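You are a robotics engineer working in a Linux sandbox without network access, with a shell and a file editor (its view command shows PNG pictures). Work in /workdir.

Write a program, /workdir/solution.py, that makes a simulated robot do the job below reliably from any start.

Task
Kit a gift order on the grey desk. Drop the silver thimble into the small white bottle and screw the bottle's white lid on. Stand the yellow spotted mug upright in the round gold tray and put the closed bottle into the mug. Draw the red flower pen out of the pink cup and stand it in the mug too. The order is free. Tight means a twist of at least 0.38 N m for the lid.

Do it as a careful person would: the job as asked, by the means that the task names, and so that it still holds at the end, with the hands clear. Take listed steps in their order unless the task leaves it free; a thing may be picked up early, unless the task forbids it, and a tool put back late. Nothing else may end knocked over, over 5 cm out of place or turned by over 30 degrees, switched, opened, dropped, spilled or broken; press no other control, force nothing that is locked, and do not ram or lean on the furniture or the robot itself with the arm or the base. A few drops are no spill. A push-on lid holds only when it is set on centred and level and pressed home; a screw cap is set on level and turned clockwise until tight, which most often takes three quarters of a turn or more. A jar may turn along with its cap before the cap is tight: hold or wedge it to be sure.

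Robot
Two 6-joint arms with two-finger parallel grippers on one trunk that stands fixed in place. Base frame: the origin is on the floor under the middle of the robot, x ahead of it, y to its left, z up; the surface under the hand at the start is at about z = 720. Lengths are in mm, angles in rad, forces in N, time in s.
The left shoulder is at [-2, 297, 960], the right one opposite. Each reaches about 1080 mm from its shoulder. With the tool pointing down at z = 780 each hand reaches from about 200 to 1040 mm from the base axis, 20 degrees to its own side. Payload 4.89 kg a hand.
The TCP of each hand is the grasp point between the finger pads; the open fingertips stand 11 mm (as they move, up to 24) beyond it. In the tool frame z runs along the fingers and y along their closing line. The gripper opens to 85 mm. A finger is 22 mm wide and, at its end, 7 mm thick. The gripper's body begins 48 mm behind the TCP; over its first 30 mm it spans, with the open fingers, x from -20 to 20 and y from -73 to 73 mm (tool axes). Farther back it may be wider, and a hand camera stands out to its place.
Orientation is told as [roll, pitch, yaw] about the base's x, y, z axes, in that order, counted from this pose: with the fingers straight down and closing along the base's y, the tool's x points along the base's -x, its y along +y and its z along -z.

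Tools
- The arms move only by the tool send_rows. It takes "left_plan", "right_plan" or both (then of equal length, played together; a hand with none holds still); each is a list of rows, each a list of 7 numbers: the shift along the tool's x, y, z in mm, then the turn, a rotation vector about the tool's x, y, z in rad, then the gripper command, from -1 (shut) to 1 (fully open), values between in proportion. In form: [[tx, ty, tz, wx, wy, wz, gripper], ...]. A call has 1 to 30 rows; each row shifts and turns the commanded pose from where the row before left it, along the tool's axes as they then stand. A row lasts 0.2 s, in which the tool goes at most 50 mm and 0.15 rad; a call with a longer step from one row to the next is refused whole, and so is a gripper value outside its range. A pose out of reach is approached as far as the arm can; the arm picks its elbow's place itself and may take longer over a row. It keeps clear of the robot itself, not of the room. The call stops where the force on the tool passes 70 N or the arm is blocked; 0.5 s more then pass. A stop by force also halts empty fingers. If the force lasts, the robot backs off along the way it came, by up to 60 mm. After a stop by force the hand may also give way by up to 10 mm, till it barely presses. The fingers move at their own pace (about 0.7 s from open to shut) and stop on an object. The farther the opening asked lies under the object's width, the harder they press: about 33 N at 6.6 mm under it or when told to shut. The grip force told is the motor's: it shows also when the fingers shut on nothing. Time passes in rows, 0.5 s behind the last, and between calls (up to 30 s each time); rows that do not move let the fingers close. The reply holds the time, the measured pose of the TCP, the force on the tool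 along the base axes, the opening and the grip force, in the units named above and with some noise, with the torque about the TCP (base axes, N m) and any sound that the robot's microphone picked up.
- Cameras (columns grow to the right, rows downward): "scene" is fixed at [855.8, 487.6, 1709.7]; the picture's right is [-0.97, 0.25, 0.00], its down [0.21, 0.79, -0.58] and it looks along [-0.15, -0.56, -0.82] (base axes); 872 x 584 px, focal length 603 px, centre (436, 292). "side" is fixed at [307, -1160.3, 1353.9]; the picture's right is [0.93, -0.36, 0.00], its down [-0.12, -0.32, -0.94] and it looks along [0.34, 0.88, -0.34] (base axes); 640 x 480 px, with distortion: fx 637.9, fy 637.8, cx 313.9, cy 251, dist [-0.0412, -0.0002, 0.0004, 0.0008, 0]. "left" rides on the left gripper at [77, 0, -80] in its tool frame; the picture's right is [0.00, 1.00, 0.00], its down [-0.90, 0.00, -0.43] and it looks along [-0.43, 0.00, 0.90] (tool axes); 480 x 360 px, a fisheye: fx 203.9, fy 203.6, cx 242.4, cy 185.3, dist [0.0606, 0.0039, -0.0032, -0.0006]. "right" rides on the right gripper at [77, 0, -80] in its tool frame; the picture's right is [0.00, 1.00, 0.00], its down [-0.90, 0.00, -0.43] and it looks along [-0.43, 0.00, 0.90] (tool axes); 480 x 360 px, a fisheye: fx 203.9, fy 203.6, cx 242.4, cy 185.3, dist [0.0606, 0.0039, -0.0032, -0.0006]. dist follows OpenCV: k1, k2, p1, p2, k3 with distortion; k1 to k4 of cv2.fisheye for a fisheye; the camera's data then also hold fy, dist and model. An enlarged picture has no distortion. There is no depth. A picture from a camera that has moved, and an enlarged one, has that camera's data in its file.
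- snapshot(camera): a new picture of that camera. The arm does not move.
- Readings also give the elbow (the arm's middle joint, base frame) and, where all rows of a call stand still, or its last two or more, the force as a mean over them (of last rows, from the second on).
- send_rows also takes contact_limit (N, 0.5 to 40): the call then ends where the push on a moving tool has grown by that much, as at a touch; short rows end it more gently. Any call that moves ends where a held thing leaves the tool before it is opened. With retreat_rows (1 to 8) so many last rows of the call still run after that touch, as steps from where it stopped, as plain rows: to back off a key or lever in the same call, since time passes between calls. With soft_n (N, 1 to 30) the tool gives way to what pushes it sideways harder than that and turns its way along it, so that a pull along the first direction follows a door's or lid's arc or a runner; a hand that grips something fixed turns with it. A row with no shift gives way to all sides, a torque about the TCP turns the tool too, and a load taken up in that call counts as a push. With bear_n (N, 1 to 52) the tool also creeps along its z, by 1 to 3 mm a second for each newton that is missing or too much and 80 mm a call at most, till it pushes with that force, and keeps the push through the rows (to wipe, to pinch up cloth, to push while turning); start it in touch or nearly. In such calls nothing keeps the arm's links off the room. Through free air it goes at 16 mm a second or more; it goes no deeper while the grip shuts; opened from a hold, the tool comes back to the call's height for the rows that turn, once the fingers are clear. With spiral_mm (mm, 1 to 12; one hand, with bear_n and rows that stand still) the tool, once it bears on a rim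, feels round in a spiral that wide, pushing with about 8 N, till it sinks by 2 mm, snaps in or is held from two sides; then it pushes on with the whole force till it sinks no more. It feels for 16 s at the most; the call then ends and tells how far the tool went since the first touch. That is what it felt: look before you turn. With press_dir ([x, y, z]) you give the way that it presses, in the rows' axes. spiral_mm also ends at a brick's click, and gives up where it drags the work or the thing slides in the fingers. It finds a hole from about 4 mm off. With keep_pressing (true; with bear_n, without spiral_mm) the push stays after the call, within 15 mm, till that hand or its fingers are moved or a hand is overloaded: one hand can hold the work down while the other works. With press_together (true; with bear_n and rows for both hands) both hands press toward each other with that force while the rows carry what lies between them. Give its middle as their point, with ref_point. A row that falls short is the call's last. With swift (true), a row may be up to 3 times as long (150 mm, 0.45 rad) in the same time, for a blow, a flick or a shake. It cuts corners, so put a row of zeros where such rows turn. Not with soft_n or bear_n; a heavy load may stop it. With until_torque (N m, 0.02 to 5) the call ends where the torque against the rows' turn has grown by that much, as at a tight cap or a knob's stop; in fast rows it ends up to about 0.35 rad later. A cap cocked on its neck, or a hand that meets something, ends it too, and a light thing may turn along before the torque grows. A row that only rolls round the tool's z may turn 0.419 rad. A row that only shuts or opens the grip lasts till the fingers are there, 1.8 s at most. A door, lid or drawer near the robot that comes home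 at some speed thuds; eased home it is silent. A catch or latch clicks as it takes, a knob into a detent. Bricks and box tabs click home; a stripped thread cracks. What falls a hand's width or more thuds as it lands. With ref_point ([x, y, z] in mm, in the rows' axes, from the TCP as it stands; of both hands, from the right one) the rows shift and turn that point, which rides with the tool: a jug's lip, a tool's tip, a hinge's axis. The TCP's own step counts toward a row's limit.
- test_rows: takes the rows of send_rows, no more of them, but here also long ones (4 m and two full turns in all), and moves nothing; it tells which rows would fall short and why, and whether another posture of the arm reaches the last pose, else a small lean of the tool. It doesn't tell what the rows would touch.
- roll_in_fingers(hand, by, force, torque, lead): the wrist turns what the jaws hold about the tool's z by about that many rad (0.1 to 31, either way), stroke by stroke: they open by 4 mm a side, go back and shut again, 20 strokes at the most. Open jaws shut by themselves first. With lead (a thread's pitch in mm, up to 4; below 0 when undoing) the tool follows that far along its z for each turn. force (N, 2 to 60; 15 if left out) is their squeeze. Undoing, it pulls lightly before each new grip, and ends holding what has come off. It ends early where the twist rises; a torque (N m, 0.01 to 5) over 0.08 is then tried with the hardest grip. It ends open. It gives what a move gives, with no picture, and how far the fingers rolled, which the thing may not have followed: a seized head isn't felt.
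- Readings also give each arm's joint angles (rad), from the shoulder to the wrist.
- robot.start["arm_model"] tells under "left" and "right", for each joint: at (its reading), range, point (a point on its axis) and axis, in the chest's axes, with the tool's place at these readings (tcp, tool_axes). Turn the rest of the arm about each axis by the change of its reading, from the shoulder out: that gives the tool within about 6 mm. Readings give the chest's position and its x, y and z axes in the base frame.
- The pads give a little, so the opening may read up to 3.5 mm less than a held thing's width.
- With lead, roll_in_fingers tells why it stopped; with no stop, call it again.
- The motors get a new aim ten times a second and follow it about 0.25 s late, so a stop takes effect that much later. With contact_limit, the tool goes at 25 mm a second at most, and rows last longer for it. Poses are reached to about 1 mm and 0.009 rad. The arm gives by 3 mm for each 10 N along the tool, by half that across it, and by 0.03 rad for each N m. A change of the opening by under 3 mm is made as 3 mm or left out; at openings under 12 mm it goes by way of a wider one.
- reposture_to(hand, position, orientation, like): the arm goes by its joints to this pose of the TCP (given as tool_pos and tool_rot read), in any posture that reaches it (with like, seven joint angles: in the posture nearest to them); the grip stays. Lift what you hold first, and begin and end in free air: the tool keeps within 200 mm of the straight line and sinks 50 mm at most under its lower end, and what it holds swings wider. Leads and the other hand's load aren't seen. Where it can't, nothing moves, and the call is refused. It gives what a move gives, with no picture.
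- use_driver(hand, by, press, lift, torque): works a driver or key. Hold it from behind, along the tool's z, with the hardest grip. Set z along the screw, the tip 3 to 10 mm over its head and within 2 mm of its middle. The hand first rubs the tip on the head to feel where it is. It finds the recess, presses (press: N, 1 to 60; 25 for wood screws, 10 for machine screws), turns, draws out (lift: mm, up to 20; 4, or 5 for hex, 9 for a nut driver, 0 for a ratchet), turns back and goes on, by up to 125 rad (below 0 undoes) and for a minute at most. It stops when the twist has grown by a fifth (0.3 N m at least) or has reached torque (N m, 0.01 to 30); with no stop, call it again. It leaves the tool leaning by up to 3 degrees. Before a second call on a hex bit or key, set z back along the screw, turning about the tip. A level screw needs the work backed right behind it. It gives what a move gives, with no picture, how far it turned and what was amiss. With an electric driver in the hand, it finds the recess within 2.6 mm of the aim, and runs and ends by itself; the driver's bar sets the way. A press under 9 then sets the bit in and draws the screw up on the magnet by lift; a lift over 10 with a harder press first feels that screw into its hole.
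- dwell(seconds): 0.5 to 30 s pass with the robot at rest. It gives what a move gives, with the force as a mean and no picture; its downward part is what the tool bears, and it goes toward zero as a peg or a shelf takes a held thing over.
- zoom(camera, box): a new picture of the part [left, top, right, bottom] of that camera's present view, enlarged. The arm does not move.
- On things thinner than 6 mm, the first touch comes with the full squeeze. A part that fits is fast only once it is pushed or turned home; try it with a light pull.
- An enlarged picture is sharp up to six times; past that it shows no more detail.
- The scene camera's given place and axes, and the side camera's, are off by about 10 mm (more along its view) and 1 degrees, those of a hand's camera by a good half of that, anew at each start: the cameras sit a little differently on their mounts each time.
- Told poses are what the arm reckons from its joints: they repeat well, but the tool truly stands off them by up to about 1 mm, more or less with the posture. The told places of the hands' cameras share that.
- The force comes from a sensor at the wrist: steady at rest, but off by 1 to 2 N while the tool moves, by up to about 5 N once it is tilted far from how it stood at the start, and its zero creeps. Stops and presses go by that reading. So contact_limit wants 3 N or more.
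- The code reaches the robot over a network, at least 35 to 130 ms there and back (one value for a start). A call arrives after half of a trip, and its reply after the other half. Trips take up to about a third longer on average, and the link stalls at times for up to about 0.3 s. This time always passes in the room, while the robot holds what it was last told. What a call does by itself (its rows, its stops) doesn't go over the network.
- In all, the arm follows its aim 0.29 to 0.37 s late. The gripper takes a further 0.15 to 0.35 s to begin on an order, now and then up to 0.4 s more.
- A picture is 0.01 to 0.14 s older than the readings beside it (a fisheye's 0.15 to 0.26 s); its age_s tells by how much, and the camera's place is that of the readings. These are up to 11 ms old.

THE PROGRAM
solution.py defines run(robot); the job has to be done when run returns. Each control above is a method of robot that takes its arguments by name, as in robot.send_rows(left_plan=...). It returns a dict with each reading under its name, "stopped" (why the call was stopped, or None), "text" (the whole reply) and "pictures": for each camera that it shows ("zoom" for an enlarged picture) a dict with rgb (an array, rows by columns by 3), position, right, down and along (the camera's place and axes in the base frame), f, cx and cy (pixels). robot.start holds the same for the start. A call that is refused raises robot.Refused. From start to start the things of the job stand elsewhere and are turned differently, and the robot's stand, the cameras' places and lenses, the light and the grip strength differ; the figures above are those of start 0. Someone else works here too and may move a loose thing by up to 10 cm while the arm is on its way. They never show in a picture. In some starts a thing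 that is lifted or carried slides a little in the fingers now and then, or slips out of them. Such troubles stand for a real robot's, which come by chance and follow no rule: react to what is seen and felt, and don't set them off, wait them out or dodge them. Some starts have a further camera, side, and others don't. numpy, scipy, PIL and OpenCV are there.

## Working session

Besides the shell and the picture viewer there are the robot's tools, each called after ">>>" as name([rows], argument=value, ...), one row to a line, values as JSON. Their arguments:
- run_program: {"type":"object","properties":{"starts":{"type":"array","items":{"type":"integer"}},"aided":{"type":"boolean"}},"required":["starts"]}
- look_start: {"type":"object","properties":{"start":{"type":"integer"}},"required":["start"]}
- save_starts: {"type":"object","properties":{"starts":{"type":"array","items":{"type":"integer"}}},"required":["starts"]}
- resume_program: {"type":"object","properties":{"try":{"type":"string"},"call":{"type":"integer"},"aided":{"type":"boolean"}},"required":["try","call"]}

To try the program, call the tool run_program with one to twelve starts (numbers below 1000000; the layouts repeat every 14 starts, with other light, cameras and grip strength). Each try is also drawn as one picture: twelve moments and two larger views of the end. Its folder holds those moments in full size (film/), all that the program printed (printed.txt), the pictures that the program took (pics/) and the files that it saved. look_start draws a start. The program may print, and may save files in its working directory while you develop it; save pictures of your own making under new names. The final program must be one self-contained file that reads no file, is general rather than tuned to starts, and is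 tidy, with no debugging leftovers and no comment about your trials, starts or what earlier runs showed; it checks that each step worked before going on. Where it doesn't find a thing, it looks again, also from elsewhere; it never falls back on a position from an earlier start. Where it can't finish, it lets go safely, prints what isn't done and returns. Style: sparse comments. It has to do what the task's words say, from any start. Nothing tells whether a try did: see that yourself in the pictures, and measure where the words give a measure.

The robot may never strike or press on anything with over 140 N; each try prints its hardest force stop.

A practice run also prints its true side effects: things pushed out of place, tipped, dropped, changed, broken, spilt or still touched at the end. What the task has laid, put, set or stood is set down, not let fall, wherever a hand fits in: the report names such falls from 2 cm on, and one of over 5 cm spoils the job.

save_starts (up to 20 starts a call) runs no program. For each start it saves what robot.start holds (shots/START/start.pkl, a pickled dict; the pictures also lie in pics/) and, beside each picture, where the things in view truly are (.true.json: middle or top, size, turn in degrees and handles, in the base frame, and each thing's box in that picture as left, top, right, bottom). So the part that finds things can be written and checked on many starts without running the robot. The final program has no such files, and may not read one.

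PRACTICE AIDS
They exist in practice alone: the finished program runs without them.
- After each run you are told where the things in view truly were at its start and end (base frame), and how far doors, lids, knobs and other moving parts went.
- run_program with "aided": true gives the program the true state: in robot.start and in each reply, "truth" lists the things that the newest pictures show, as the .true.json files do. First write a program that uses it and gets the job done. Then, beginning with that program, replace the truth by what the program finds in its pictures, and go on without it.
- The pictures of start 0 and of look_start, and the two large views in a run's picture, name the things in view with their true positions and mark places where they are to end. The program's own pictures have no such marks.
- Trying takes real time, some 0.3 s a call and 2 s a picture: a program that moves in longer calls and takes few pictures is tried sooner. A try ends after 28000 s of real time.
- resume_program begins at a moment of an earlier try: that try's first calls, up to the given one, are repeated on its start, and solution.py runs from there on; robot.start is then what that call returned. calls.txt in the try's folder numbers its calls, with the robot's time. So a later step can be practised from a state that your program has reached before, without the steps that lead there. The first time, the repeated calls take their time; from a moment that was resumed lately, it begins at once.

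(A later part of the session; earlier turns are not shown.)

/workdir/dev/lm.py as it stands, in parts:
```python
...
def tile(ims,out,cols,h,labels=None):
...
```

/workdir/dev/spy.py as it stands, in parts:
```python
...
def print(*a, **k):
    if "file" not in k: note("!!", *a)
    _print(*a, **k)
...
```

>>> run_program(starts=[66,67,68,69,70,71,72,73,74,75,76,77])

```text
start 66: the program ran to its end; ended at 668 s after 420 calls; force stops 0; side effects: none; picture: runs/060_start66/film.png
truly, at the start (base frame, mm): thimble middle [644.0, -57.0, 751.0], turned 26.0 degrees; calcium bottle middle [661.0, -164.0, 775.0], turned 2.0 degrees; mug middle [931.0, -223.0, 795.0], turned -45.0 degrees; coin dish middle [864.0, 97.0, 752.0], turned -149.0 degrees; flower pen middle [909.0, -423.0, 830.0], turned -22.0 degrees; scanner lid middle [612.0, -601.0, 880.0], turned to -0.0 degrees (shut 0.0, open 65.0); printer ink door middle [491.0, -533.0, 813.0], turned to -0.0 degrees (shut 0.0, open 85.0); ink cartridge middle [523.0, -565.0, 804.0], turned -135.0 degrees; printer middle [583.0, -625.0, 854.0], turned -135.0 degrees; memo pad middle [802.0, -307.0, 758.0], turned -33.0 degrees; memo pad middle [799.0, -304.0, 746.0], turned -45.0 degrees; pen cup middle [938.0, -428.0, 795.0], turned -45.0 degrees; printer power key middle [409.0, -694.0, 872.0], slid to -0.0 (shut 0.0, open 2.0); printer copy key middle [434.0, -719.0, 872.0], slid to -0.0 (shut 0.0, open 2.0); printer scan key middle [459.0, -744.0, 872.0], slid to -0.0 (shut 0.0, open 2.0); lid middle [742.0, -35.0, 747.0], turned -45.0 degrees
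truly, at the end (base frame, mm): thimble middle [860.0, 104.0, 765.0], turned 31.0 degrees; calcium bottle middle [864.0, 106.0, 785.0], turned 6.0 degrees; mug middle [876.0, 89.0, 801.0], turned -43.0 degrees; coin dish middle [864.0, 97.0, 752.0], turned -149.0 degrees; flower pen middle [882.0, 78.0, 838.0], turned 72.0 degrees; printer ink door middle [491.0, -533.0, 813.0], turned to -0.0 degrees (shut 0.0, open 85.0); scanner lid middle [612.0, -601.0, 880.0], turned to -0.0 degrees (shut 0.0, open 65.0); ink cartridge middle [523.0, -565.0, 804.0], turned -135.0 degrees; printer power key middle [409.0, -694.0, 872.0], slid to -0.0 (shut 0.0, open 2.0); printer copy key middle [434.0, -719.0, 872.0], slid to -0.0 (shut 0.0, open 2.0); printer middle [583.0, -625.0, 854.0], turned -135.0 degrees; printer scan key middle [459.0, -744.0, 872.0], slid to -0.0 (shut 0.0, open 2.0)
truly, parts that move: scanner lid turns from 0 (shut) to 65 (open) degrees: -0 at the start, -0 to -0 on the way, -0 at the end; printer ink door turns from 0 (shut) to 85 (open) degrees: -0 at the start, -0 to -0 on the way, -0 at the end; printer power key slides from 0 (shut) to 2 (open) mm: -0 at the start, -0 to -0 on the way, -0 at the end; printer copy key slides from 0 (shut) to 2 (open) mm: -0 at the start, -0 to -0 on the way, -0 at the end; printer scan key slides from 0 (shut) to 2 (open) mm: -0 at the start, -0 to -0 on the way, -0 at the end; monitor power key slides from 0 (shut) to 2 (open) mm: -0 at the start, -0 to -0 on the way, -0 at the end; top desk drawer slides from 0 (shut) to 336 (open) mm: 0 at the start, 0 to 0 on the way, 0 at the end; keyboard tray slides from 0 (shut) to 250 (open) mm: 0 at the start, 0 to 0 on the way, 0 at the end
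Trouble: the mug slid in the fingers or met something.
The gift order is kitted.

start 67: the program ran to its end; ended at 553 s after 363 calls; force stops 0; side effects: none; picture: runs/060_start67/film.png
truly, at the start (base frame, mm): thimble middle [617.0, -73.0, 751.0], turned 22.0 degrees; calcium bottle middle [748.0, -138.0, 775.0], turned -130.0 degrees; mug middle [899.0, -241.0, 795.0], turned -41.0 degrees; coin dish middle [911.0, 5.0, 752.0], turned -84.0 degrees; flower pen middle [944.0, -458.0, 830.0], turned -22.0 degrees; printer ink door middle [527.0, -569.0, 813.0], turned to -0.0 degrees (shut 0.0, open 85.0); scanner lid middle [648.0, -637.0, 880.0], turned to -0.0 degrees (shut 0.0, open 65.0); ink cartridge middle [559.0, -601.0, 804.0], turned -135.0 degrees
truly, at the end (base frame, mm): thimble middle [917.0, 10.0, 762.0], turned 65.0 degrees; calcium bottle middle [915.0, 9.0, 785.0], turned -130.0 degrees; mug middle [925.0, -5.0, 801.0], turned -38.0 degrees; coin dish middle [911.0, 5.0, 752.0], turned -84.0 degrees; flower pen middle [924.0, -19.0, 839.0], turned 63.0 degrees; printer ink door middle [527.0, -569.0, 813.0], turned to -0.0 degrees (shut 0.0, open 85.0); ink cartridge middle [559.0, -601.0, 804.0], turned -135.0 degrees; scanner lid middle [648.0, -637.0, 880.0], turned to -0.0 degrees (shut 0.0, open 65.0); printer power key middle [444.0, -730.0, 872.0], slid to -0.0 (shut 0.0, open 2.0); printer copy key middle [469.0, -754.0, 872.0], slid to -0.0 (shut 0.0, open 2.0); printer middle [619.0, -661.0, 854.0], turned -135.0 degrees; printer scan key middle [494.0, -779.0, 872.0], slid to -0.0 (shut 0.0, open 2.0)
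truly, parts that move: printer ink door turns from 0 (shut) to 85 (open) degrees: -0 at the start, -0 to -0 on the way, -0 at the end; scanner lid turns from 0 (shut) to 65 (open) degrees: -0 at the start, -0 to -0 on the way, -0 at the end; monitor power key slides from 0 (shut) to 2 (open) mm: -0 at the start, -0 to -0 on the way, -0 at the end; printer power key slides from 0 (shut) to 2 (open) mm: -0 at the start, -0 to -0 on the way, -0 at the end; printer copy key slides from 0 (shut) to 2 (open) mm: -0 at the start, -0 to -0 on the way, -0 at the end; printer scan key slides from 0 (shut) to 2 (open) mm: -0 at the start, -0 to -0 on the way, -0 at the end; top desk drawer slides from 0 (shut) to 336 (open) mm: 0 at the start, 0 to 0 on the way, 0 at the end; keyboard tray slides from 0 (shut) to 250 (open) mm: 0 at the start, 0 to 0 on the way, 0 at the end
The gift order is kitted.

start 68: the program ran to its end; ended at 636 s after 391 calls; force stops 0; side effects: none; picture: runs/060_start68/film.png
truly, at the start (base frame, mm): thimble middle [503.0, -122.0, 751.0], turned 80.0 degrees; calcium bottle middle [772.0, -216.0, 775.0], turned -57.0 degrees; mug middle [895.0, -258.0, 795.0], turned -45.0 degrees; coin dish middle [900.0, 110.0, 752.0], turned -171.0 degrees; flower pen middle [874.0, -458.0, 830.0], turned -22.0 degrees; lid middle [707.0, -70.0, 747.0], turned -45.0 degrees; printer ink door middle [456.0, -569.0, 813.0], turned to -0.0 degrees (shut 0.0, open 85.0); scanner lid middle [577.0, -637.0, 880.0], turned to -0.0 degrees (shut 0.0, open 65.0)
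truly, at the end (base frame, mm): thimble middle [906.0, 113.0, 765.0], turned 125.0 degrees; calcium bottle middle [900.0, 115.0, 785.0], turned -59.0 degrees; mug middle [911.0, 101.0, 801.0], turned -42.0 degrees; coin dish middle [900.0, 110.0, 752.0], turned -171.0 degrees; flower pen middle [917.0, 89.0, 839.0], turned 86.0 degrees; printer ink door middle [456.0, -569.0, 813.0], turned to -0.0 degrees (shut 0.0, open 85.0); scanner lid middle [577.0, -637.0, 880.0], turned to -0.0 degrees (shut 0.0, open 65.0); ink cartridge middle [488.0, -601.0, 804.0], turned -135.0 degrees; printer power key middle [374.0, -730.0, 872.0], slid to -0.0 (shut 0.0, open 2.0); printer middle [548.0, -661.0, 854.0], turned -135.0 degrees; printer copy key middle [398.0, -754.0, 872.0], slid to -0.0 (shut 0.0, open 2.0); memo pad middle [767.0, -342.0, 758.0], turned -33.0 degrees; memo pad middle [764.0, -339.0, 746.0], turned -45.0 degrees; printer scan key middle [423.0, -779.0, 872.0], slid to -0.0 (shut 0.0, open 2.0)
truly, parts that move: printer ink door turns from 0 (shut) to 85 (open) degrees: -0 at the start, -0 to -0 on the way, -0 at the end; scanner lid turns from 0 (shut) to 65 (open) degrees: -0 at the start, -0 to -0 on the way, -0 at the end; monitor power key slides from 0 (shut) to 2 (open) mm: -0 at the start, -0 to -0 on the way, -0 at the end; printer power key slides from 0 (shut) to 2 (open) mm: -0 at the start, -0 to -0 on the way, -0 at the end; printer copy key slides from 0 (shut) to 2 (open) mm: -0 at the start, -0 to -0 on the way, -0 at the end; printer scan key slides from 0 (shut) to 2 (open) mm: -0 at the start, -0 to -0 on the way, -0 at the end; top desk drawer slides from 0 (shut) to 336 (open) mm: 0 at the start, 0 to 0 on the way, 0 at the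 end; keyboard tray slides from 0 (shut) to 250 (open) mm: 0 at the start, 0 to 0 on the way, 0 at the end
The gift order is kitted.

start 69: the program ran to its end; ended at 630 s after 401 calls; force stops 0; side effects: none; picture: runs/060_start69/film.png
truly, at the start (base frame, mm): thimble middle [510.0, -196.0, 751.0], turned -18.0 degrees; calcium bottle middle [603.0, -316.0, 775.0], turned -32.0 degrees; mug middle [860.0, -294.0, 795.0], turned -45.0 degrees; coin dish middle [792.0, -31.0, 752.0], turned -88.0 degrees; flower pen middle [838.0, -494.0, 830.0], turned -22.0 degrees; scanner lid middle [542.0, -672.0, 880.0], turned to -0.0 degrees (shut 0.0, open 65.0); printer ink door middle [421.0, -604.0, 813.0], turned to -0.0 degrees (shut 0.0, open 85.0); ink cartridge middle [453.0, -636.0, 804.0], turned -135.0 degrees; printer middle [513.0, -696.0, 854.0], turned -135.0 degrees; memo pad middle [731.0, -377.0, 758.0], turned -33.0 degrees; printer power key middle [338.0, -765.0, 872.0], slid to -0.0 (shut 0.0, open 2.0); memo pad middle [728.0, -374.0, 746.0], turned -45.0 degrees; printer copy key middle [363.0, -790.0, 872.0], slid to -0.0 (shut 0.0, open 2.0); lid middle [672.0, -106.0, 747.0], turned -45.0 degrees; printer scan key middle [388.0, -814.0, 872.0], slid to -0.0 (shut 0.0, open 2.0)
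truly, at the end (base frame, mm): thimble middle [791.0, -26.0, 765.0], turned -14.0 degrees; calcium bottle middle [791.0, -26.0, 785.0], turned -32.0 degrees; mug middle [803.0, -41.0, 801.0], turned -46.0 degrees; coin dish middle [792.0, -31.0, 752.0], turned -88.0 degrees; flower pen middle [809.0, -50.0, 839.0], turned 53.0 degrees; printer ink door middle [421.0, -604.0, 813.0], turned to -0.0 degrees (shut 0.0, open 85.0); scanner lid middle [542.0, -672.0, 880.0], turned to -0.0 degrees (shut 0.0, open 65.0); ink cartridge middle [453.0, -636.0, 804.0], turned -135.0 degrees; memo pad middle [731.0, -377.0, 758.0], turned -33.0 degrees; memo pad middle [728.0, -374.0, 746.0], turned -45.0 degrees; printer middle [513.0, -696.0, 854.0], turned -135.0 degrees; printer power key middle [338.0, -765.0, 872.0], slid to -0.0 (shut 0.0, open 2.0)
truly, parts that move: scanner lid turns from 0 (shut) to 65 (open) degrees: -0 at the start, -0 to -0 on the way, -0 at the end; printer ink door turns from 0 (shut) to 85 (open) degrees: -0 at the start, -0 to -0 on the way, -0 at the end; printer power key slides from 0 (shut) to 2 (open) mm: -0 at the start, -0 to -0 on the way, -0 at the end; printer copy key slides from 0 (shut) to 2 (open) mm: -0 at the start, -0 to -0 on the way, -0 at the end; printer scan key slides from 0 (shut) to 2 (open) mm: -0 at the start, -0 to -0 on the way, -0 at the end; monitor power key slides from 0 (shut) to 2 (open) mm: -0 at the start, -0 to -0 on the way, -0 at the end; keyboard tray slides from 0 (shut) to 250 (open) mm: 0 at the start, 0 to 0 on the way, 0 at the end; top desk drawer slides from 0 (shut) to 336 (open) mm: 0 at the start, 0 to 0 on the way, 0 at the end
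Trouble: the thimble slipped out of the right hand.
The gift order is kitted.

start 70: the program ran to its end; ended at 579 s after 367 calls; force stops 0; side effects: none; picture: runs/060_start70/film.png
truly, at the start (base frame, mm): thimble middle [581.0, -146.0, 751.0], turned -91.0 degrees; calcium bottle middle [672.0, -156.0, 775.0], turned 147.0 degrees; mug middle [931.0, -223.0, 795.0], turned -45.0 degrees; coin dish middle [988.0, 180.0, 752.0], turned 109.0 degrees; flower pen middle [909.0, -423.0, 830.0], turned -22.0 degrees; scanner lid middle [612.0, -602.0, 880.0], turned to -0.0 degrees (shut 0.0, open 65.0); memo pad middle [802.0, -307.0, 758.0], turned -33.0 degrees; memo pad middle [799.0, -304.0, 746.0], turned -45.0 degrees; printer ink door middle [491.0, -533.0, 813.0], turned to -0.0 degrees (shut 0.0, open 85.0); ink cartridge middle [523.0, -566.0, 804.0], turned -135.0 degrees; lid middle [742.0, -35.0, 747.0], turned -45.0 degrees; pen cup middle [938.0, -428.0, 795.0], turned -45.0 degrees; printer middle [583.0, -625.0, 854.0], turned -135.0 degrees
truly, at the end (base frame, mm): thimble middle [994.0, 187.0, 765.0], turned -99.0 degrees; calcium bottle middle [989.0, 188.0, 785.0], turned 161.0 degrees; mug middle [1002.0, 173.0, 801.0], turned -38.0 degrees; coin dish middle [988.0, 180.0, 752.0], turned 110.0 degrees; flower pen middle [1010.0, 167.0, 838.0], turned 71.0 degrees; printer ink door middle [491.0, -533.0, 813.0], turned to -0.0 degrees (shut 0.0, open 85.0); scanner lid middle [612.0, -602.0, 880.0], turned to -0.0 degrees (shut 0.0, open 65.0); ink cartridge middle [523.0, -566.0, 804.0], turned -135.0 degrees; printer power key middle [409.0, -694.0, 872.0], slid to -0.0 (shut 0.0, open 2.0);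 printer copy key middle [433.0, -719.0, 872.0], slid to -0.0 (shut 0.0, open 2.0); printer middle [583.0, -625.0, 854.0], turned -135.0 degrees; printer scan key middle [458.0, -744.0, 872.0], slid to -0.0 (shut 0.0, open 2.0)
truly, parts that move: scanner lid turns from 0 (shut) to 65 (open) degrees: -0 at the start, -0 to -0 on the way, -0 at the end; printer ink door turns from 0 (shut) to 85 (open) degrees: -0 at the start, -0 to -0 on the way, -0 at the end; monitor power key slides from 0 (shut) to 2 (open) mm: -0 at the start, -0 to -0 on the way, -0 at the end; printer power key slides from 0 (shut) to 2 (open) mm: -0 at the start, -0 to -0 on the way, -0 at the end; printer copy key slides from 0 (shut) to 2 (open) mm: -0 at the start, -0 to -0 on the way, -0 at the end; printer scan key slides from 0 (shut) to 2 (open) mm: -0 at the start, -0 to -0 on the way, -0 at the end; top desk drawer slides from 0 (shut) to 336 (open) mm: 0 at the start, 0 to 0 on the way, 0 at the end; keyboard tray slides from 0 (shut) to 250 (open) mm: 0 at the start, 0 to 0 on the way, 0 at the end
The gift order is kitted.

start 71: the program ran to its end; ended at 616 s after 392 calls; force stops 0; side effects: none; picture: runs/060_start71/film.png
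truly, at the start (base frame, mm): thimble middle [686.0, -120.0, 751.0], turned 125.0 degrees; calcium bottle middle [755.0, -285.0, 775.0], turned 50.0 degrees; mug middle [931.0, -294.0, 795.0], turned -45.0 degrees; coin dish middle [897.0, 50.0, 752.0], turned 73.0 degrees; flower pen middle [909.0, -494.0, 830.0], turned -22.0 degrees; scanner lid middle [612.0, -672.0, 880.0], turned to -0.0 degrees (shut 0.0, open 65.0); printer ink door middle [491.0, -604.0, 813.0], turned to -0.0 degrees (shut 0.0, open 85.0); ink cartridge middle [524.0, -636.0, 804.0], turned -135.0 degrees; memo pad middle [802.0, -377.0, 758.0], turned -33.0 degrees; printer middle [583.0, -696.0, 854.0], turned -135.0 degrees; memo pad middle [799.0, -374.0, 746.0], turned -45.0 degrees; printer power key middle [409.0, -765.0, 872.0], slid to -0.0 (shut 0.0, open 2.0); printer copy key middle [434.0, -790.0, 872.0], slid to -0.0 (shut 0.0, open 2.0)
truly, at the end (base frame, mm): thimble middle [902.0, 52.0, 765.0], turned 104.0 degrees; calcium bottle middle [900.0, 58.0, 785.0], turned 47.0 degrees; mug middle [911.0, 44.0, 801.0], turned -42.0 degrees; coin dish middle [897.0, 50.0, 752.0], turned 73.0 degrees; flower pen middle [909.0, 30.0, 840.0], turned 72.0 degrees; printer ink door middle [491.0, -604.0, 813.0], turned to -0.0 degrees (shut 0.0, open 85.0); ink cartridge middle [524.0, -636.0, 804.0], turned -135.0 degrees; scanner lid middle [612.0, -672.0, 880.0], turned to -0.0 degrees (shut 0.0, open 65.0); printer power key middle [409.0, -765.0, 872.0], slid to -0.0 (shut 0.0, open 2.0); printer middle [583.0, -696.0, 854.0], turned -135.0 degrees; printer copy key middle [434.0, -790.0, 872.0], slid to -0.0 (shut 0.0, open 2.0); memo pad middle [802.0, -377.0, 758.0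], turned -33.0 degrees
truly, parts that move: scanner lid turns from 0 (shut) to 65 (open) degrees: -0 at the start, -0 to -0 on the way, -0 at the end; printer ink door turns from 0 (shut) to 85 (open) degrees: -0 at the start, -0 to -0 on the way, -0 at the end; printer power key slides from 0 (shut) to 2 (open) mm: -0 at the start, -0 to -0 on the way, -0 at the end; printer copy key slides from 0 (shut) to 2 (open) mm: -0 at the start, -0 to -0 on the way, -0 at the end; monitor power key slides from 0 (shut) to 2 (open) mm: -0 at the start, -0 to -0 on the way, -0 at the end; top desk drawer slides from 0 (shut) to 336 (open) mm: 0 at the start, 0 to 0 on the way, 0 at the end; keyboard tray slides from 0 (shut) to 250 (open) mm: 0 at the start, 0 to 0 on the way, 0 at the end
The gift order is kitted.

start 72: the program ran to its end; ended at 598 s after 383 calls; force stops 0; side effects: none; picture: runs/060_start72/film.png
truly, at the start (base frame, mm): thimble middle [612.0, -105.0, 751.0], turned 69.0 degrees; calcium bottle middle [630.0, -168.0, 775.0], turned 120.0 degrees; mug middle [895.0, -259.0, 795.0], turned -45.0 degrees; coin dish middle [869.0, 103.0, 752.0], turned 153.0 degrees; flower pen middle [873.0, -459.0, 830.0], turned -22.0 degrees; scanner lid middle [577.0, -637.0, 880.0], turned to -0.0 degrees (shut 0.0, open 65.0); printer ink door middle [456.0, -569.0, 813.0], turned to -0.0 degrees (shut 0.0, open 85.0); ink cartridge middle [488.0, -601.0, 804.0], turned -135.0 degrees; lid middle [707.0, -71.0, 747.0], turned -45.0 degrees; printer middle [548.0, -661.0, 854.0], turned -135.0 degrees; memo pad middle [767.0, -342.0, 758.0], turned -33.0 degrees; memo pad middle [764.0, -339.0, 746.0], turned -45.0 degrees
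truly, at the end (base frame, mm): thimble middle [865.0, 104.0, 765.0], turned 64.0 degrees; calcium bottle middle [868.0, 109.0, 785.0], turned 109.0 degrees; mug middle [878.0, 93.0, 801.0], turned -47.0 degrees; coin dish middle [869.0, 103.0, 752.0], turned 153.0 degrees; flower pen middle [885.0, 85.0, 838.0], turned 58.0 degrees; printer ink door middle [456.0, -569.0, 813.0], turned to -0.0 degrees (shut 0.0, open 85.0); scanner lid middle [577.0, -637.0, 880.0], turned to -0.0 degrees (shut 0.0, open 65.0); ink cartridge middle [488.0, -601.0, 804.0], turned -135.0 degrees; printer power key middle [373.0, -730.0, 872.0], slid to -0.0 (shut 0.0, open 2.0); printer middle [548.0, -661.0, 854.0], turned -135.0 degrees; printer copy key middle [398.0, -754.0, 872.0], slid to -0.0 (shut 0.0, open 2.0); memo pad middle [767.0, -342.0, 758.0], turned -33.0 degrees; memo pad middle [764.0, -339.0, 746.0], turned -45.0 degrees; printer scan key middle [423.0, -779.0, 872.0], slid to -0.0 (shut 0.0, open 2.0)
truly, parts that move: scanner lid turns from 0 (shut) to 65 (open) degrees: -0 at the start, -0 to -0 on the way, -0 at the end; printer ink door turns from 0 (shut) to 85 (open) degrees: -0 at the start, -0 to -0 on the way, -0 at the end; monitor power key slides from 0 (shut) to 2 (open) mm: -0 at the start, -0 to -0 on the way, -0 at the end; printer power key slides from 0 (shut) to 2 (open) mm: -0 at the start, -0 to -0 on the way, -0 at the end; printer copy key slides from 0 (shut) to 2 (open) mm: -0 at the start, -0 to -0 on the way, -0 at the end; printer scan key slides from 0 (shut) to 2 (open) mm: -0 at the start, -0 to -0 on the way, -0 at the end; top desk drawer slides from 0 (shut) to 336 (open) mm: 0 at the start, 0 to 0 on the way, 0 at the end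; keyboard tray slides from 0 (shut) to 250 (open) mm: 0 at the start, 0 to 0 on the way, 0 at the end
The gift order is kitted.

start 73: the program ran to its end; ended at 630 s after 396 calls; force stops 0; side effects: none; picture: runs/060_start73/film.png
truly, at the start (base frame, mm): thimble middle [558.0, -167.0, 751.0], turned 45.0 degrees; calcium bottle middle [776.0, -147.0, 775.0], turned 136.0 degrees; mug middle [833.0, -243.0, 795.0], turned 133.0 degrees; coin dish middle [905.0, 106.0, 752.0], turned -165.0 degrees; flower pen middle [874.0, -458.0, 830.0], turned -22.0 degrees; scanner lid middle [577.0, -637.0, 880.0], turned to -0.0 degrees (shut 0.0, open 65.0); printer ink door middle [456.0, -569.0, 813.0], turned to -0.0 degrees (shut 0.0, open 85.0); ink cartridge middle [488.0, -601.0, 804.0], turned -135.0 degrees; lid middle [707.0, -70.0, 747.0], turned -45.0 degrees; printer power key middle [374.0, -730.0, 872.0], slid to -0.0 (shut 0.0, open 2.0)
truly, at the end (base frame, mm): thimble middle [906.0, 125.0, 765.0], turned 44.0 degrees; calcium bottle middle [906.0, 118.0, 785.0], turned 135.0 degrees; mug middle [896.0, 120.0, 801.0], turned 139.0 degrees; coin dish middle [905.0, 106.0, 752.0], turned -165.0 degrees; flower pen middle [929.0, 99.0, 837.0], turned 77.0 degrees; printer ink door middle [456.0, -569.0, 813.0], turned to -0.0 degrees (shut 0.0, open 85.0); scanner lid middle [577.0, -637.0, 880.0], turned to -0.0 degrees (shut 0.0, open 65.0); ink cartridge middle [488.0, -601.0, 804.0], turned -135.0 degrees; printer power key middle [374.0, -730.0, 872.0], slid to -0.0 (shut 0.0, open 2.0); printer middle [548.0, -661.0, 854.0], turned -135.0 degrees; printer copy key middle [398.0, -754.0, 872.0], slid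 to -0.0 (shut 0.0, open 2.0); memo pad middle [767.0, -342.0, 758.0], turned -33.0 degrees; memo pad middle [764.0, -339.0, 746.0], turned -45.0 degrees; printer scan key middle [423.0, -779.0, 872.0], slid to -0.0 (shut 0.0, open 2.0)
truly, parts that move: scanner lid turns from 0 (shut) to 65 (open) degrees: -0 at the start, -0 to -0 on the way, -0 at the end; printer ink door turns from 0 (shut) to 85 (open) degrees: -0 at the start, -0 to -0 on the way, -0 at the end; printer power key slides from 0 (shut) to 2 (open) mm: -0 at the start, -0 to -0 on the way, -0 at the end; monitor power key slides from 0 (shut) to 2 (open) mm: -0 at the start, -0 to -0 on the way, -0 at the end; printer copy key slides from 0 (shut) to 2 (open) mm: -0 at the start, -0 to -0 on the way, -0 at the end; printer scan key slides from 0 (shut) to 2 (open) mm: -0 at the start, -0 to -0 on the way, -0 at the end; top desk drawer slides from 0 (shut) to 336 (open) mm: 0 at the start, 0 to 0 on the way, 0 at the end; keyboard tray slides from 0 (shut) to 250 (open) mm: 0 at the start, 0 to 0 on the way, 0 at the end
Trouble: the mug slid in the fingers or met something.
The gift order is kitted.

start 74: the program ran to its end; ended at 597 s after 373 calls; force stops 0; side effects: none; picture: runs/060_start74/film.png
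truly, at the start (base frame, mm): thimble middle [694.0, -143.0, 751.0], turned -46.0 degrees; calcium bottle middle [706.0, -270.0, 775.0], turned -143.0 degrees; mug middle [895.0, -258.0, 795.0], turned -45.0 degrees; coin dish middle [803.0, 44.0, 752.0], turned -160.0 degrees; flower pen middle [874.0, -458.0, 830.0], turned -22.0 degrees; scanner lid middle [577.0, -637.0, 880.0], turned to -0.0 degrees (shut 0.0, open 65.0); printer ink door middle [456.0, -569.0, 813.0], turned to -0.0 degrees (shut 0.0, open 85.0); ink cartridge middle [488.0, -601.0, 804.0], turned -135.0 degrees; printer middle [548.0, -661.0, 854.0], turned -135.0 degrees; printer power key middle [374.0, -730.0, 872.0], slid to -0.0 (shut 0.0, open 2.0); printer copy key middle [398.0, -754.0, 872.0], slid to -0.0 (shut 0.0, open 2.0); printer scan key middle [423.0, -779.0, 872.0], slid to -0.0 (shut 0.0, open 2.0)
truly, at the end (base frame, mm): thimble middle [806.0, 47.0, 765.0], turned -44.0 degrees; calcium bottle middle [806.0, 50.0, 785.0], turned -144.0 degrees; mug middle [817.0, 34.0, 801.0], turned -45.0 degrees; coin dish middle [803.0, 44.0, 752.0], turned -160.0 degrees; flower pen middle [823.0, 25.0, 839.0], turned 60.0 degrees; printer ink door middle [456.0, -569.0, 813.0], turned to -0.0 degrees (shut 0.0, open 85.0); scanner lid middle [577.0, -637.0, 880.0], turned to -0.0 degrees (shut 0.0, open 65.0); ink cartridge middle [488.0, -601.0, 804.0], turned -135.0 degrees; printer power key middle [374.0, -730.0, 872.0], slid to -0.0 (shut 0.0, open 2.0); printer middle [548.0, -661.0, 854.0], turned -135.0 degrees; printer copy key middle [398.0, -754.0, 872.0], slid to -0.0 (shut 0.0, open 2.0); memo pad middle [767.0, -342.0, 758.0], turned -33.0 degrees; memo pad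 middle [764.0, -339.0, 746.0], turned -45.0 degrees; printer scan key middle [423.0, -779.0, 872.0], slid to -0.0 (shut 0.0, open 2.0)
truly, parts that move: scanner lid turns from 0 (shut) to 65 (open) degrees: -0 at the start, -0 to -0 on the way, -0 at the end; printer ink door turns from 0 (shut) to 85 (open) degrees: -0 at the start, -0 to -0 on the way, -0 at the end; printer power key slides from 0 (shut) to 2 (open) mm: -0 at the start, -0 to -0 on the way, -0 at the end; printer copy key slides from 0 (shut) to 2 (open) mm: -0 at the start, -0 to -0 on the way, -0 at the end; printer scan key slides from 0 (shut) to 2 (open) mm: -0 at the start, -0 to -0 on the way, -0 at the end; monitor power key slides from 0 (shut) to 2 (open) mm: -0 at the start, -0 to -0 on the way, -0 at the end; top desk drawer slides from 0 (shut) to 336 (open) mm: 0 at the start, 0 to 0 on the way, 0 at the end; keyboard tray slides from 0 (shut) to 250 (open) mm: 0 at the start, 0 to 0 on the way, 0 at the end
The gift order is kitted.

start 75: the program ran to its end; ended at 604 s after 367 calls; force stops 0; side effects: none; picture: runs/060_start75/film.png
truly, at the start (base frame, mm): thimble middle [696.0, -176.0, 751.0], turned 18.0 degrees; calcium bottle middle [850.0, -116.0, 775.0], turned 83.0 degrees; mug middle [966.0, -258.0, 795.0], turned -45.0 degrees; coin dish middle [957.0, 126.0, 752.0], turned 9.0 degrees; flower pen middle [944.0, -458.0, 830.0], turned -22.0 degrees; printer ink door middle [527.0, -569.0, 813.0], turned to -0.0 degrees (shut 0.0, open 85.0); scanner lid middle [648.0, -637.0, 880.0], turned to -0.0 degrees (shut 0.0, open 65.0); ink cartridge middle [559.0, -601.0, 804.0], turned -135.0 degrees; memo pad middle [837.0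, -342.0, 758.0], turned -33.0 degrees; memo pad middle [835.0, -339.0, 746.0], turned -45.0 degrees
truly, at the end (base frame, mm): thimble middle [957.0, 139.0, 765.0], turned 15.0 degrees; calcium bottle middle [956.0, 133.0, 785.0], turned 80.0 degrees; mug middle [967.0, 117.0, 801.0], turned -46.0 degrees; coin dish middle [957.0, 126.0, 752.0], turned 9.0 degrees; flower pen middle [972.0, 106.0, 839.0], turned 56.0 degrees; printer ink door middle [527.0, -569.0, 813.0], turned to -0.0 degrees (shut 0.0, open 85.0); ink cartridge middle [559.0, -601.0, 804.0], turned -135.0 degrees; scanner lid middle [648.0, -637.0, 880.0], turned to -0.0 degrees (shut 0.0, open 65.0); printer power key middle [444.0, -730.0, 872.0], slid to -0.0 (shut 0.0, open 2.0); printer copy key middle [469.0, -754.0, 872.0], slid to -0.0 (shut 0.0, open 2.0); printer middle [619.0, -661.0, 854.0], turned -135.0 degrees; printer scan key middle [494.0, -779.0, 872.0], slid to -0.0 (shut 0.0, open 2.0)
truly, parts that move: printer ink door turns from 0 (shut) to 85 (open) degrees: -0 at the start, -0 to -0 on the way, -0 at the end; scanner lid turns from 0 (shut) to 65 (open) degrees: -0 at the start, -0 to -0 on the way, -0 at the end; monitor power key slides from 0 (shut) to 2 (open) mm: -0 at the start, -0 to -0 on the way, -0 at the end; printer power key slides from 0 (shut) to 2 (open) mm: -0 at the start, -0 to -0 on the way, -0 at the end; printer copy key slides from 0 (shut) to 2 (open) mm: -0 at the start, -0 to -0 on the way, -0 at the end; printer scan key slides from 0 (shut) to 2 (open) mm: -0 at the start, -0 to -0 on the way, -0 at the end; top desk drawer slides from 0 (shut) to 336 (open) mm: 0 at the start, 0 to 0 on the way, 0 at the end; keyboard tray slides from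 0 (shut) to 250 (open) mm: 0 at the start, 0 to 0 on the way, 0 at the end
The gift order is kitted.

start 76: the program ran to its end; ended at 578 s after 359 calls; force stops 0; side effects: none; picture: runs/060_start76/film.png
truly, at the start (base frame, mm): thimble middle [785.0, -141.0, 751.0], turned 17.0 degrees; calcium bottle middle [513.0, -129.0, 775.0], turned -94.0 degrees; mug middle [895.0, -259.0, 795.0], turned -45.0 degrees; coin dish middle [928.0, 74.0, 752.0], turned -133.0 degrees; flower pen middle [873.0, -459.0, 830.0], turned -22.0 degrees; scanner lid middle [577.0, -637.0, 880.0], turned to -0.0 degrees (shut 0.0, open 65.0); printer ink door middle [456.0, -569.0, 813.0], turned to -0.0 degrees (shut 0.0, open 85.0); ink cartridge middle [488.0, -601.0, 804.0], turned -135.0 degrees; memo pad middle [767.0, -342.0, 758.0], turned -33.0 degrees; lid middle [707.0, -71.0, 747.0], turned -45.0 degrees; memo pad middle [764.0, -339.0, 746.0], turned -45.0 degrees; printer middle [548.0, -661.0, 854.0], turned -135.0 degrees; pen cup middle [902.0, -464.0, 795.0], turned -45.0 degrees
truly, at the end (base frame, mm): thimble middle [924.0, 80.0, 762.0], turned 14.0 degrees; calcium bottle middle [929.0, 78.0, 785.0], turned -95.0 degrees; mug middle [939.0, 63.0, 801.0], turned -46.0 degrees; coin dish middle [928.0, 74.0, 752.0], turned -133.0 degrees; flower pen middle [944.0, 51.0, 839.0], turned 56.0 degrees; printer ink door middle [456.0, -569.0, 813.0], turned to -0.0 degrees (shut 0.0, open 85.0); scanner lid middle [577.0, -637.0, 880.0], turned to -0.0 degrees (shut 0.0, open 65.0); ink cartridge middle [488.0, -601.0, 804.0], turned -135.0 degrees; printer power key middle [373.0, -730.0, 872.0], slid to -0.0 (shut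 0.0, open 2.0); printer middle [548.0, -661.0, 854.0], turned -135.0 degrees; printer copy key middle [398.0, -754.0, 872.0], slid to -0.0 (shut 0.0, open 2.0); memo pad middle [767.0, -342.0, 758.0], turned -33.0 degrees; memo pad middle [764.0, -339.0, 746.0], turned -45.0 degrees; printer scan key middle [423.0, -779.0, 872.0], slid to -0.0 (shut 0.0, open 2.0)
truly, parts that move: scanner lid turns from 0 (shut) to 65 (open) degrees: -0 at the start, -0 to -0 on the way, -0 at the end; printer ink door turns from 0 (shut) to 85 (open) degrees: -0 at the start, -0 to -0 on the way, -0 at the end; monitor power key slides from 0 (shut) to 2 (open) mm: -0 at the start, -0 to -0 on the way, -0 at the end; keyboard space key slides from 0 (shut) to 2 (open) mm: -0 at the start, -0 to -0 on the way, -0 at the end; printer power key slides from 0 (shut) to 2 (open) mm: -0 at the start, -0 to -0 on the way, -0 at the end; printer copy key slides from 0 (shut) to 2 (open) mm: -0 at the start, -0 to -0 on the way, -0 at the end; printer scan key slides from 0 (shut) to 2 (open) mm: -0 at the start, -0 to -0 on the way, -0 at the end; top desk drawer slides from 0 (shut) to 336 (open) mm: 0 at the start, 0 to 0 on the way, 0 at the end
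The gift order is kitted.

start 77: the program ran to its end; ended at 596 s after 379 calls; force stops 0; side effects: none; picture: runs/060_start77/film.png
truly, at the start (base frame, mm): thimble middle [750.0, -218.0, 751.0], turned -69.0 degrees; calcium bottle middle [745.0, -135.0, 775.0], turned 169.0 degrees; mug middle [895.0, -259.0, 795.0], turned -45.0 degrees; coin dish middle [931.0, 107.0, 752.0], turned 129.0 degrees; flower pen middle [873.0, -459.0, 830.0], turned -22.0 degrees; scanner lid middle [577.0, -637.0, 880.0], turned to -0.0 degrees (shut 0.0, open 65.0); memo pad middle [767.0, -342.0, 758.0], turned -33.0 degrees; memo pad middle [764.0, -339.0, 746.0], turned -45.0 degrees; pen cup middle [902.0, -464.0, 795.0], turned -45.0 degrees; printer ink door middle [456.0, -569.0, 813.0], turned to -0.0 degrees (shut 0.0, open 85.0); ink cartridge middle [488.0, -601.0, 804.0], turned -135.0 degrees; lid middle [707.0, -71.0, 747.0], turned -45.0 degrees; printer middle [548.0, -661.0, 854.0], turned -135.0 degrees
truly, at the end (base frame, mm): thimble middle [932.0, 110.0, 762.0], turned -148.0 degrees; calcium bottle middle [932.0, 112.0, 785.0], turned 162.0 degrees; mug middle [941.0, 98.0, 801.0], turned -48.0 degrees; coin dish middle [931.0, 107.0, 752.0], turned 129.0 degrees; flower pen middle [946.0, 86.0, 839.0], turned 55.0 degrees; printer ink door middle [456.0, -569.0, 813.0], turned to -0.0 degrees (shut 0.0, open 85.0); scanner lid middle [577.0, -637.0, 880.0], turned to -0.0 degrees (shut 0.0, open 65.0); ink cartridge middle [488.0, -601.0, 804.0], turned -135.0 degrees; printer power key middle [373.0, -730.0, 872.0], slid to -0.0 (shut 0.0, open 2.0); printer middle [548.0, -661.0, 854.0], turned -135.0 degrees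; printer copy key middle [398.0, -754.0, 872.0], slid to -0.0 (shut 0.0, open 2.0); memo pad middle [767.0, -342.0, 758.0], turned -33.0 degrees; memo pad middle [764.0, -339.0, 746.0], turned -45.0 degrees; printer scan key middle [423.0, -779.0, 872.0], slid to -0.0 (shut 0.0, open 2.0)
truly, parts that move: scanner lid turns from 0 (shut) to 65 (open) degrees: -0 at the start, -0 to -0 on the way, -0 at the end; printer ink door turns from 0 (shut) to 85 (open) degrees: -0 at the start, -0 to -0 on the way, -0 at the end; monitor power key slides from 0 (shut) to 2 (open) mm: -0 at the start, -0 to -0 on the way, -0 at the end; printer power key slides from 0 (shut) to 2 (open) mm: -0 at the start, -0 to -0 on the way, -0 at the end; printer copy key slides from 0 (shut) to 2 (open) mm: -0 at the start, -0 to -0 on the way, -0 at the end; printer scan key slides from 0 (shut) to 2 (open) mm: -0 at the start, -0 to -0 on the way, -0 at the end; top desk drawer slides from 0 (shut) to 336 (open) mm: 0 at the start, 0 to 0 on the way, 0 at the end; keyboard tray slides from 0 (shut) to 250 (open) mm: 0 at the start, 0 to 0 on the way, 0 at the end
The gift order is kitted.
```

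```bash
cd /workdir; ls runs/060_start66 runs/060_start66/film; head -5 runs/060_start66/calls.txt | cut -c1-300; cat dev/dg.py; cat runs/060_start69/printed.txt
```

```text
runs/060_start66:
calls.txt
film
film.png
pics
printed.txt
solution.py

runs/060_start66/film:
00_0s.png
01_24s.png
02_61s.png
03_89s.png
04_115s.png
05_166s.png
06_211s.png
07_296s.png
08_368s.png
09_459s.png
10_629s.png
11_668s.png
1 2.4 s send_rows
2 3.8 s send_rows
3 5.2 s send_rows
4 7.8 s send_rows
5 9.2 s send_rows
import sys,re,glob,numpy as np
num=lambda s:[float(x) for x in re.findall(r'-?\d+\.?\d*',s)]
pat=sys.argv[2] if len(sys.argv)>2 else None
for d in sorted(glob.glob(f'/workdir/runs/{sys.argv[1]}*'),key=lambda d:num(d)[-2:]):
    print('==',d.split('/')[-1]);L=open(d+'/log.txt').read().splitlines();step=''
    for l in L:
        if 'STEP' in l: step=l.split()[-1]
        body=l.split(' ',2)[2].strip();show=False
        if pat: show=re.search(pat,l)
        elif 'kitted' in l or 'LOST lid' in l: show=False
        elif re.search(r'!!|LOST|SLID|TEST|spiral|retrieve|lying|hollow|flower \d',l): show=True
        elif body.startswith('err'):
            e=num(body[body.index('['):body.index(']')]);show=(6 if 'pen' in body else 2.5)<np.linalg.norm(e)<30 and step!='survey'
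        elif body.startswith('sight'):
            m=re.search(r'\(\(\[(.*?)\] ([\d.]+)',body);show=(not m) or (np.linalg.norm(num(m[1]))>6 and step!='survey') or float(m[2])<0.6
            show=show and not ('right lid' in body and not m)
        elif body.startswith('peek'):
            v=num(body);show=np.linalg.norm(v[4:7])>2.5 or v[7]<0.55
        elif body.startswith('stop'): show=not re.search('asked|as much as|sank',body)
        elif body.startswith('down'): show=min(abs(num(body)[2]),abs(num(body)[2]-3.5))>2.5
        if show: print(' ',step[:9],re.sub(r'\.00\b','',l)[:int(sys.argv[3]) if len(sys.argv)>3 else 170])
Trouble: the thimble slipped out of the right hand.
The gift order is kitted.
```

View /workdir/runs/060_start69/film.png

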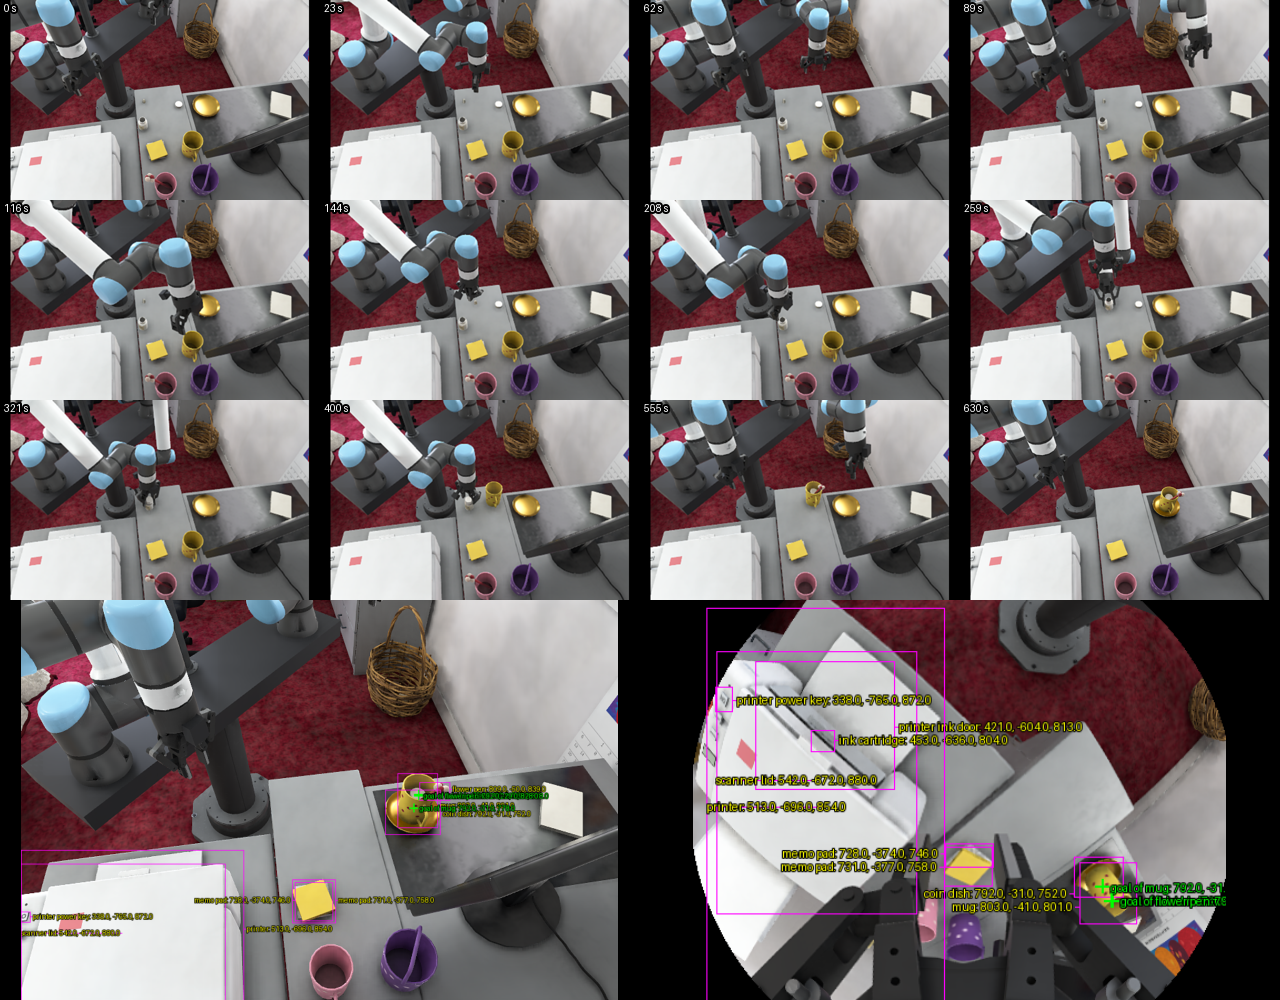

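View /workdir/runs/060_start73/film.png

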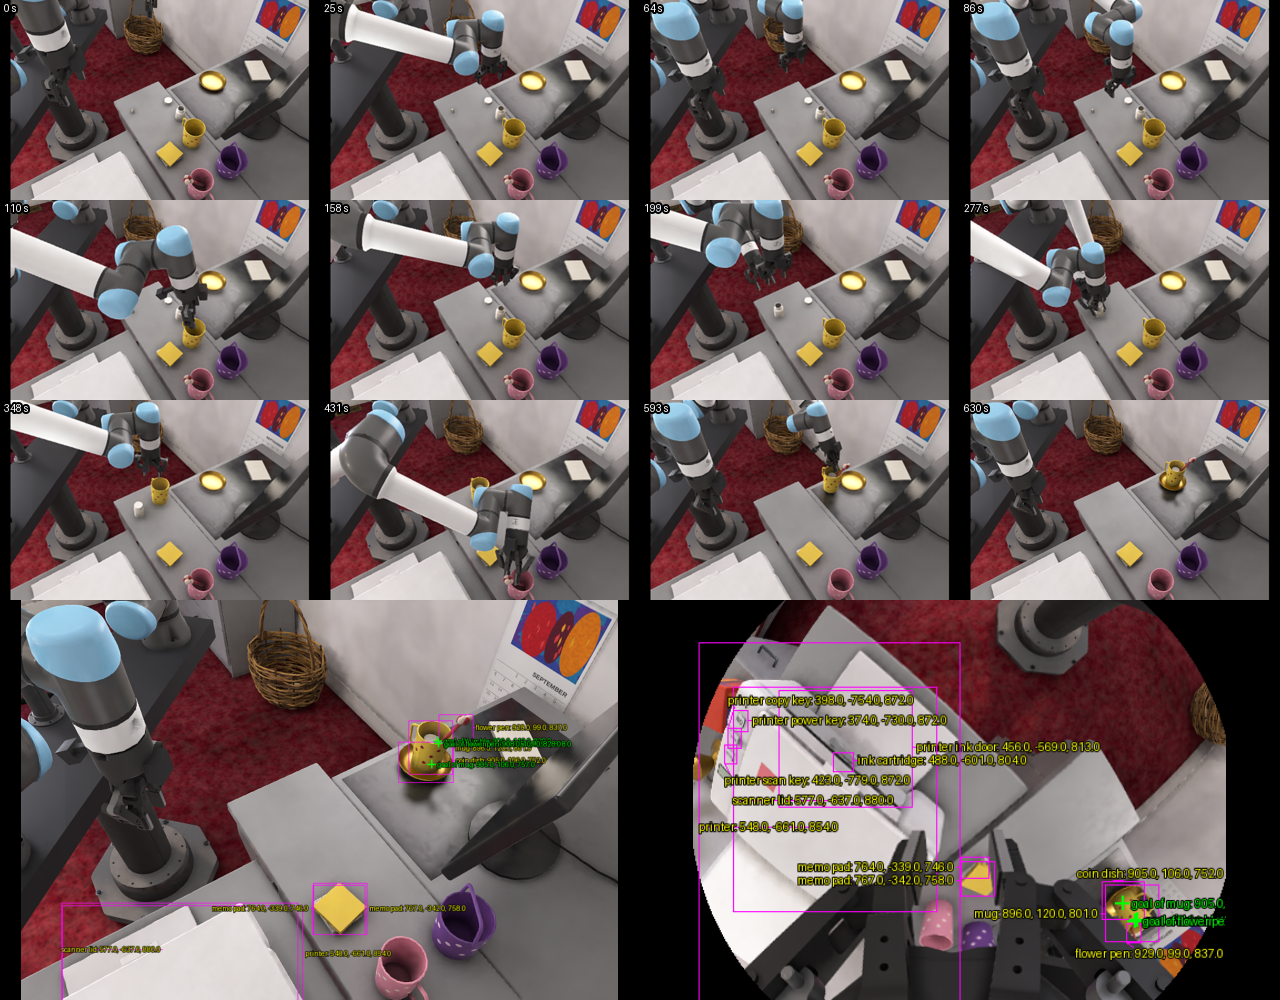

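```bash
cd /workdir/dev; python3 - <<'E'
import glob,lm,numpy as np
from PIL import Image
ims=[];labs=[]
for s in range(66,78):
    p=sorted(glob.glob(f'/workdir/runs/060_start{s}/pics/*.png'))
    print(s,len(p),p[-1].split('/')[-1])
    ims.append(np.array(Image.open(p[-1]).convert('RGB')));labs.append(str(s))
import inspect;print(inspect.getsource(lm.tile))
lm.tile(ims,'/workdir/dev/ends_v3.png',4,330,labs)
E
```

```text
66 82 458_zoom.png
67 72 403_zoom.png
68 72 431_zoom.png
69 77 442_zoom.png
70 73 409_zoom.png
71 72 431_zoom.png
72 72 425_zoom.png
73 79 439_zoom.png
74 77 417_zoom.png
75 72 410_zoom.png
76 72 401_zoom.png
77 72 421_zoom.png
def tile(ims,out,cols,h,labels=None):
    ims=[cv2.resize(i,(int(i.shape[1]*h/i.shape[0]),h),interpolation=cv2.INTER_AREA if i.shape[0]>h else cv2.INTER_CUBIC) for i in ims]
    w=max(i.shape[1] for i in ims);rows=(len(ims)+cols-1)//cols
    W=np.zeros((h*rows,w*cols,3),np.uint8)
    for k,i in enumerate(ims):
        i=i.copy()
        if labels: cv2.putText(i,str(labels[k]),(3,14),0,.5,(0,255,0),1)
        W[(k//cols)*h:(k//cols+1)*h,(k%cols)*w:(k%cols)*w+i.shape[1]]=i
    cv2.imwrite(out,W[:,:,::-1],[cv2.IMWRITE_JPEG_QUALITY,90])
```

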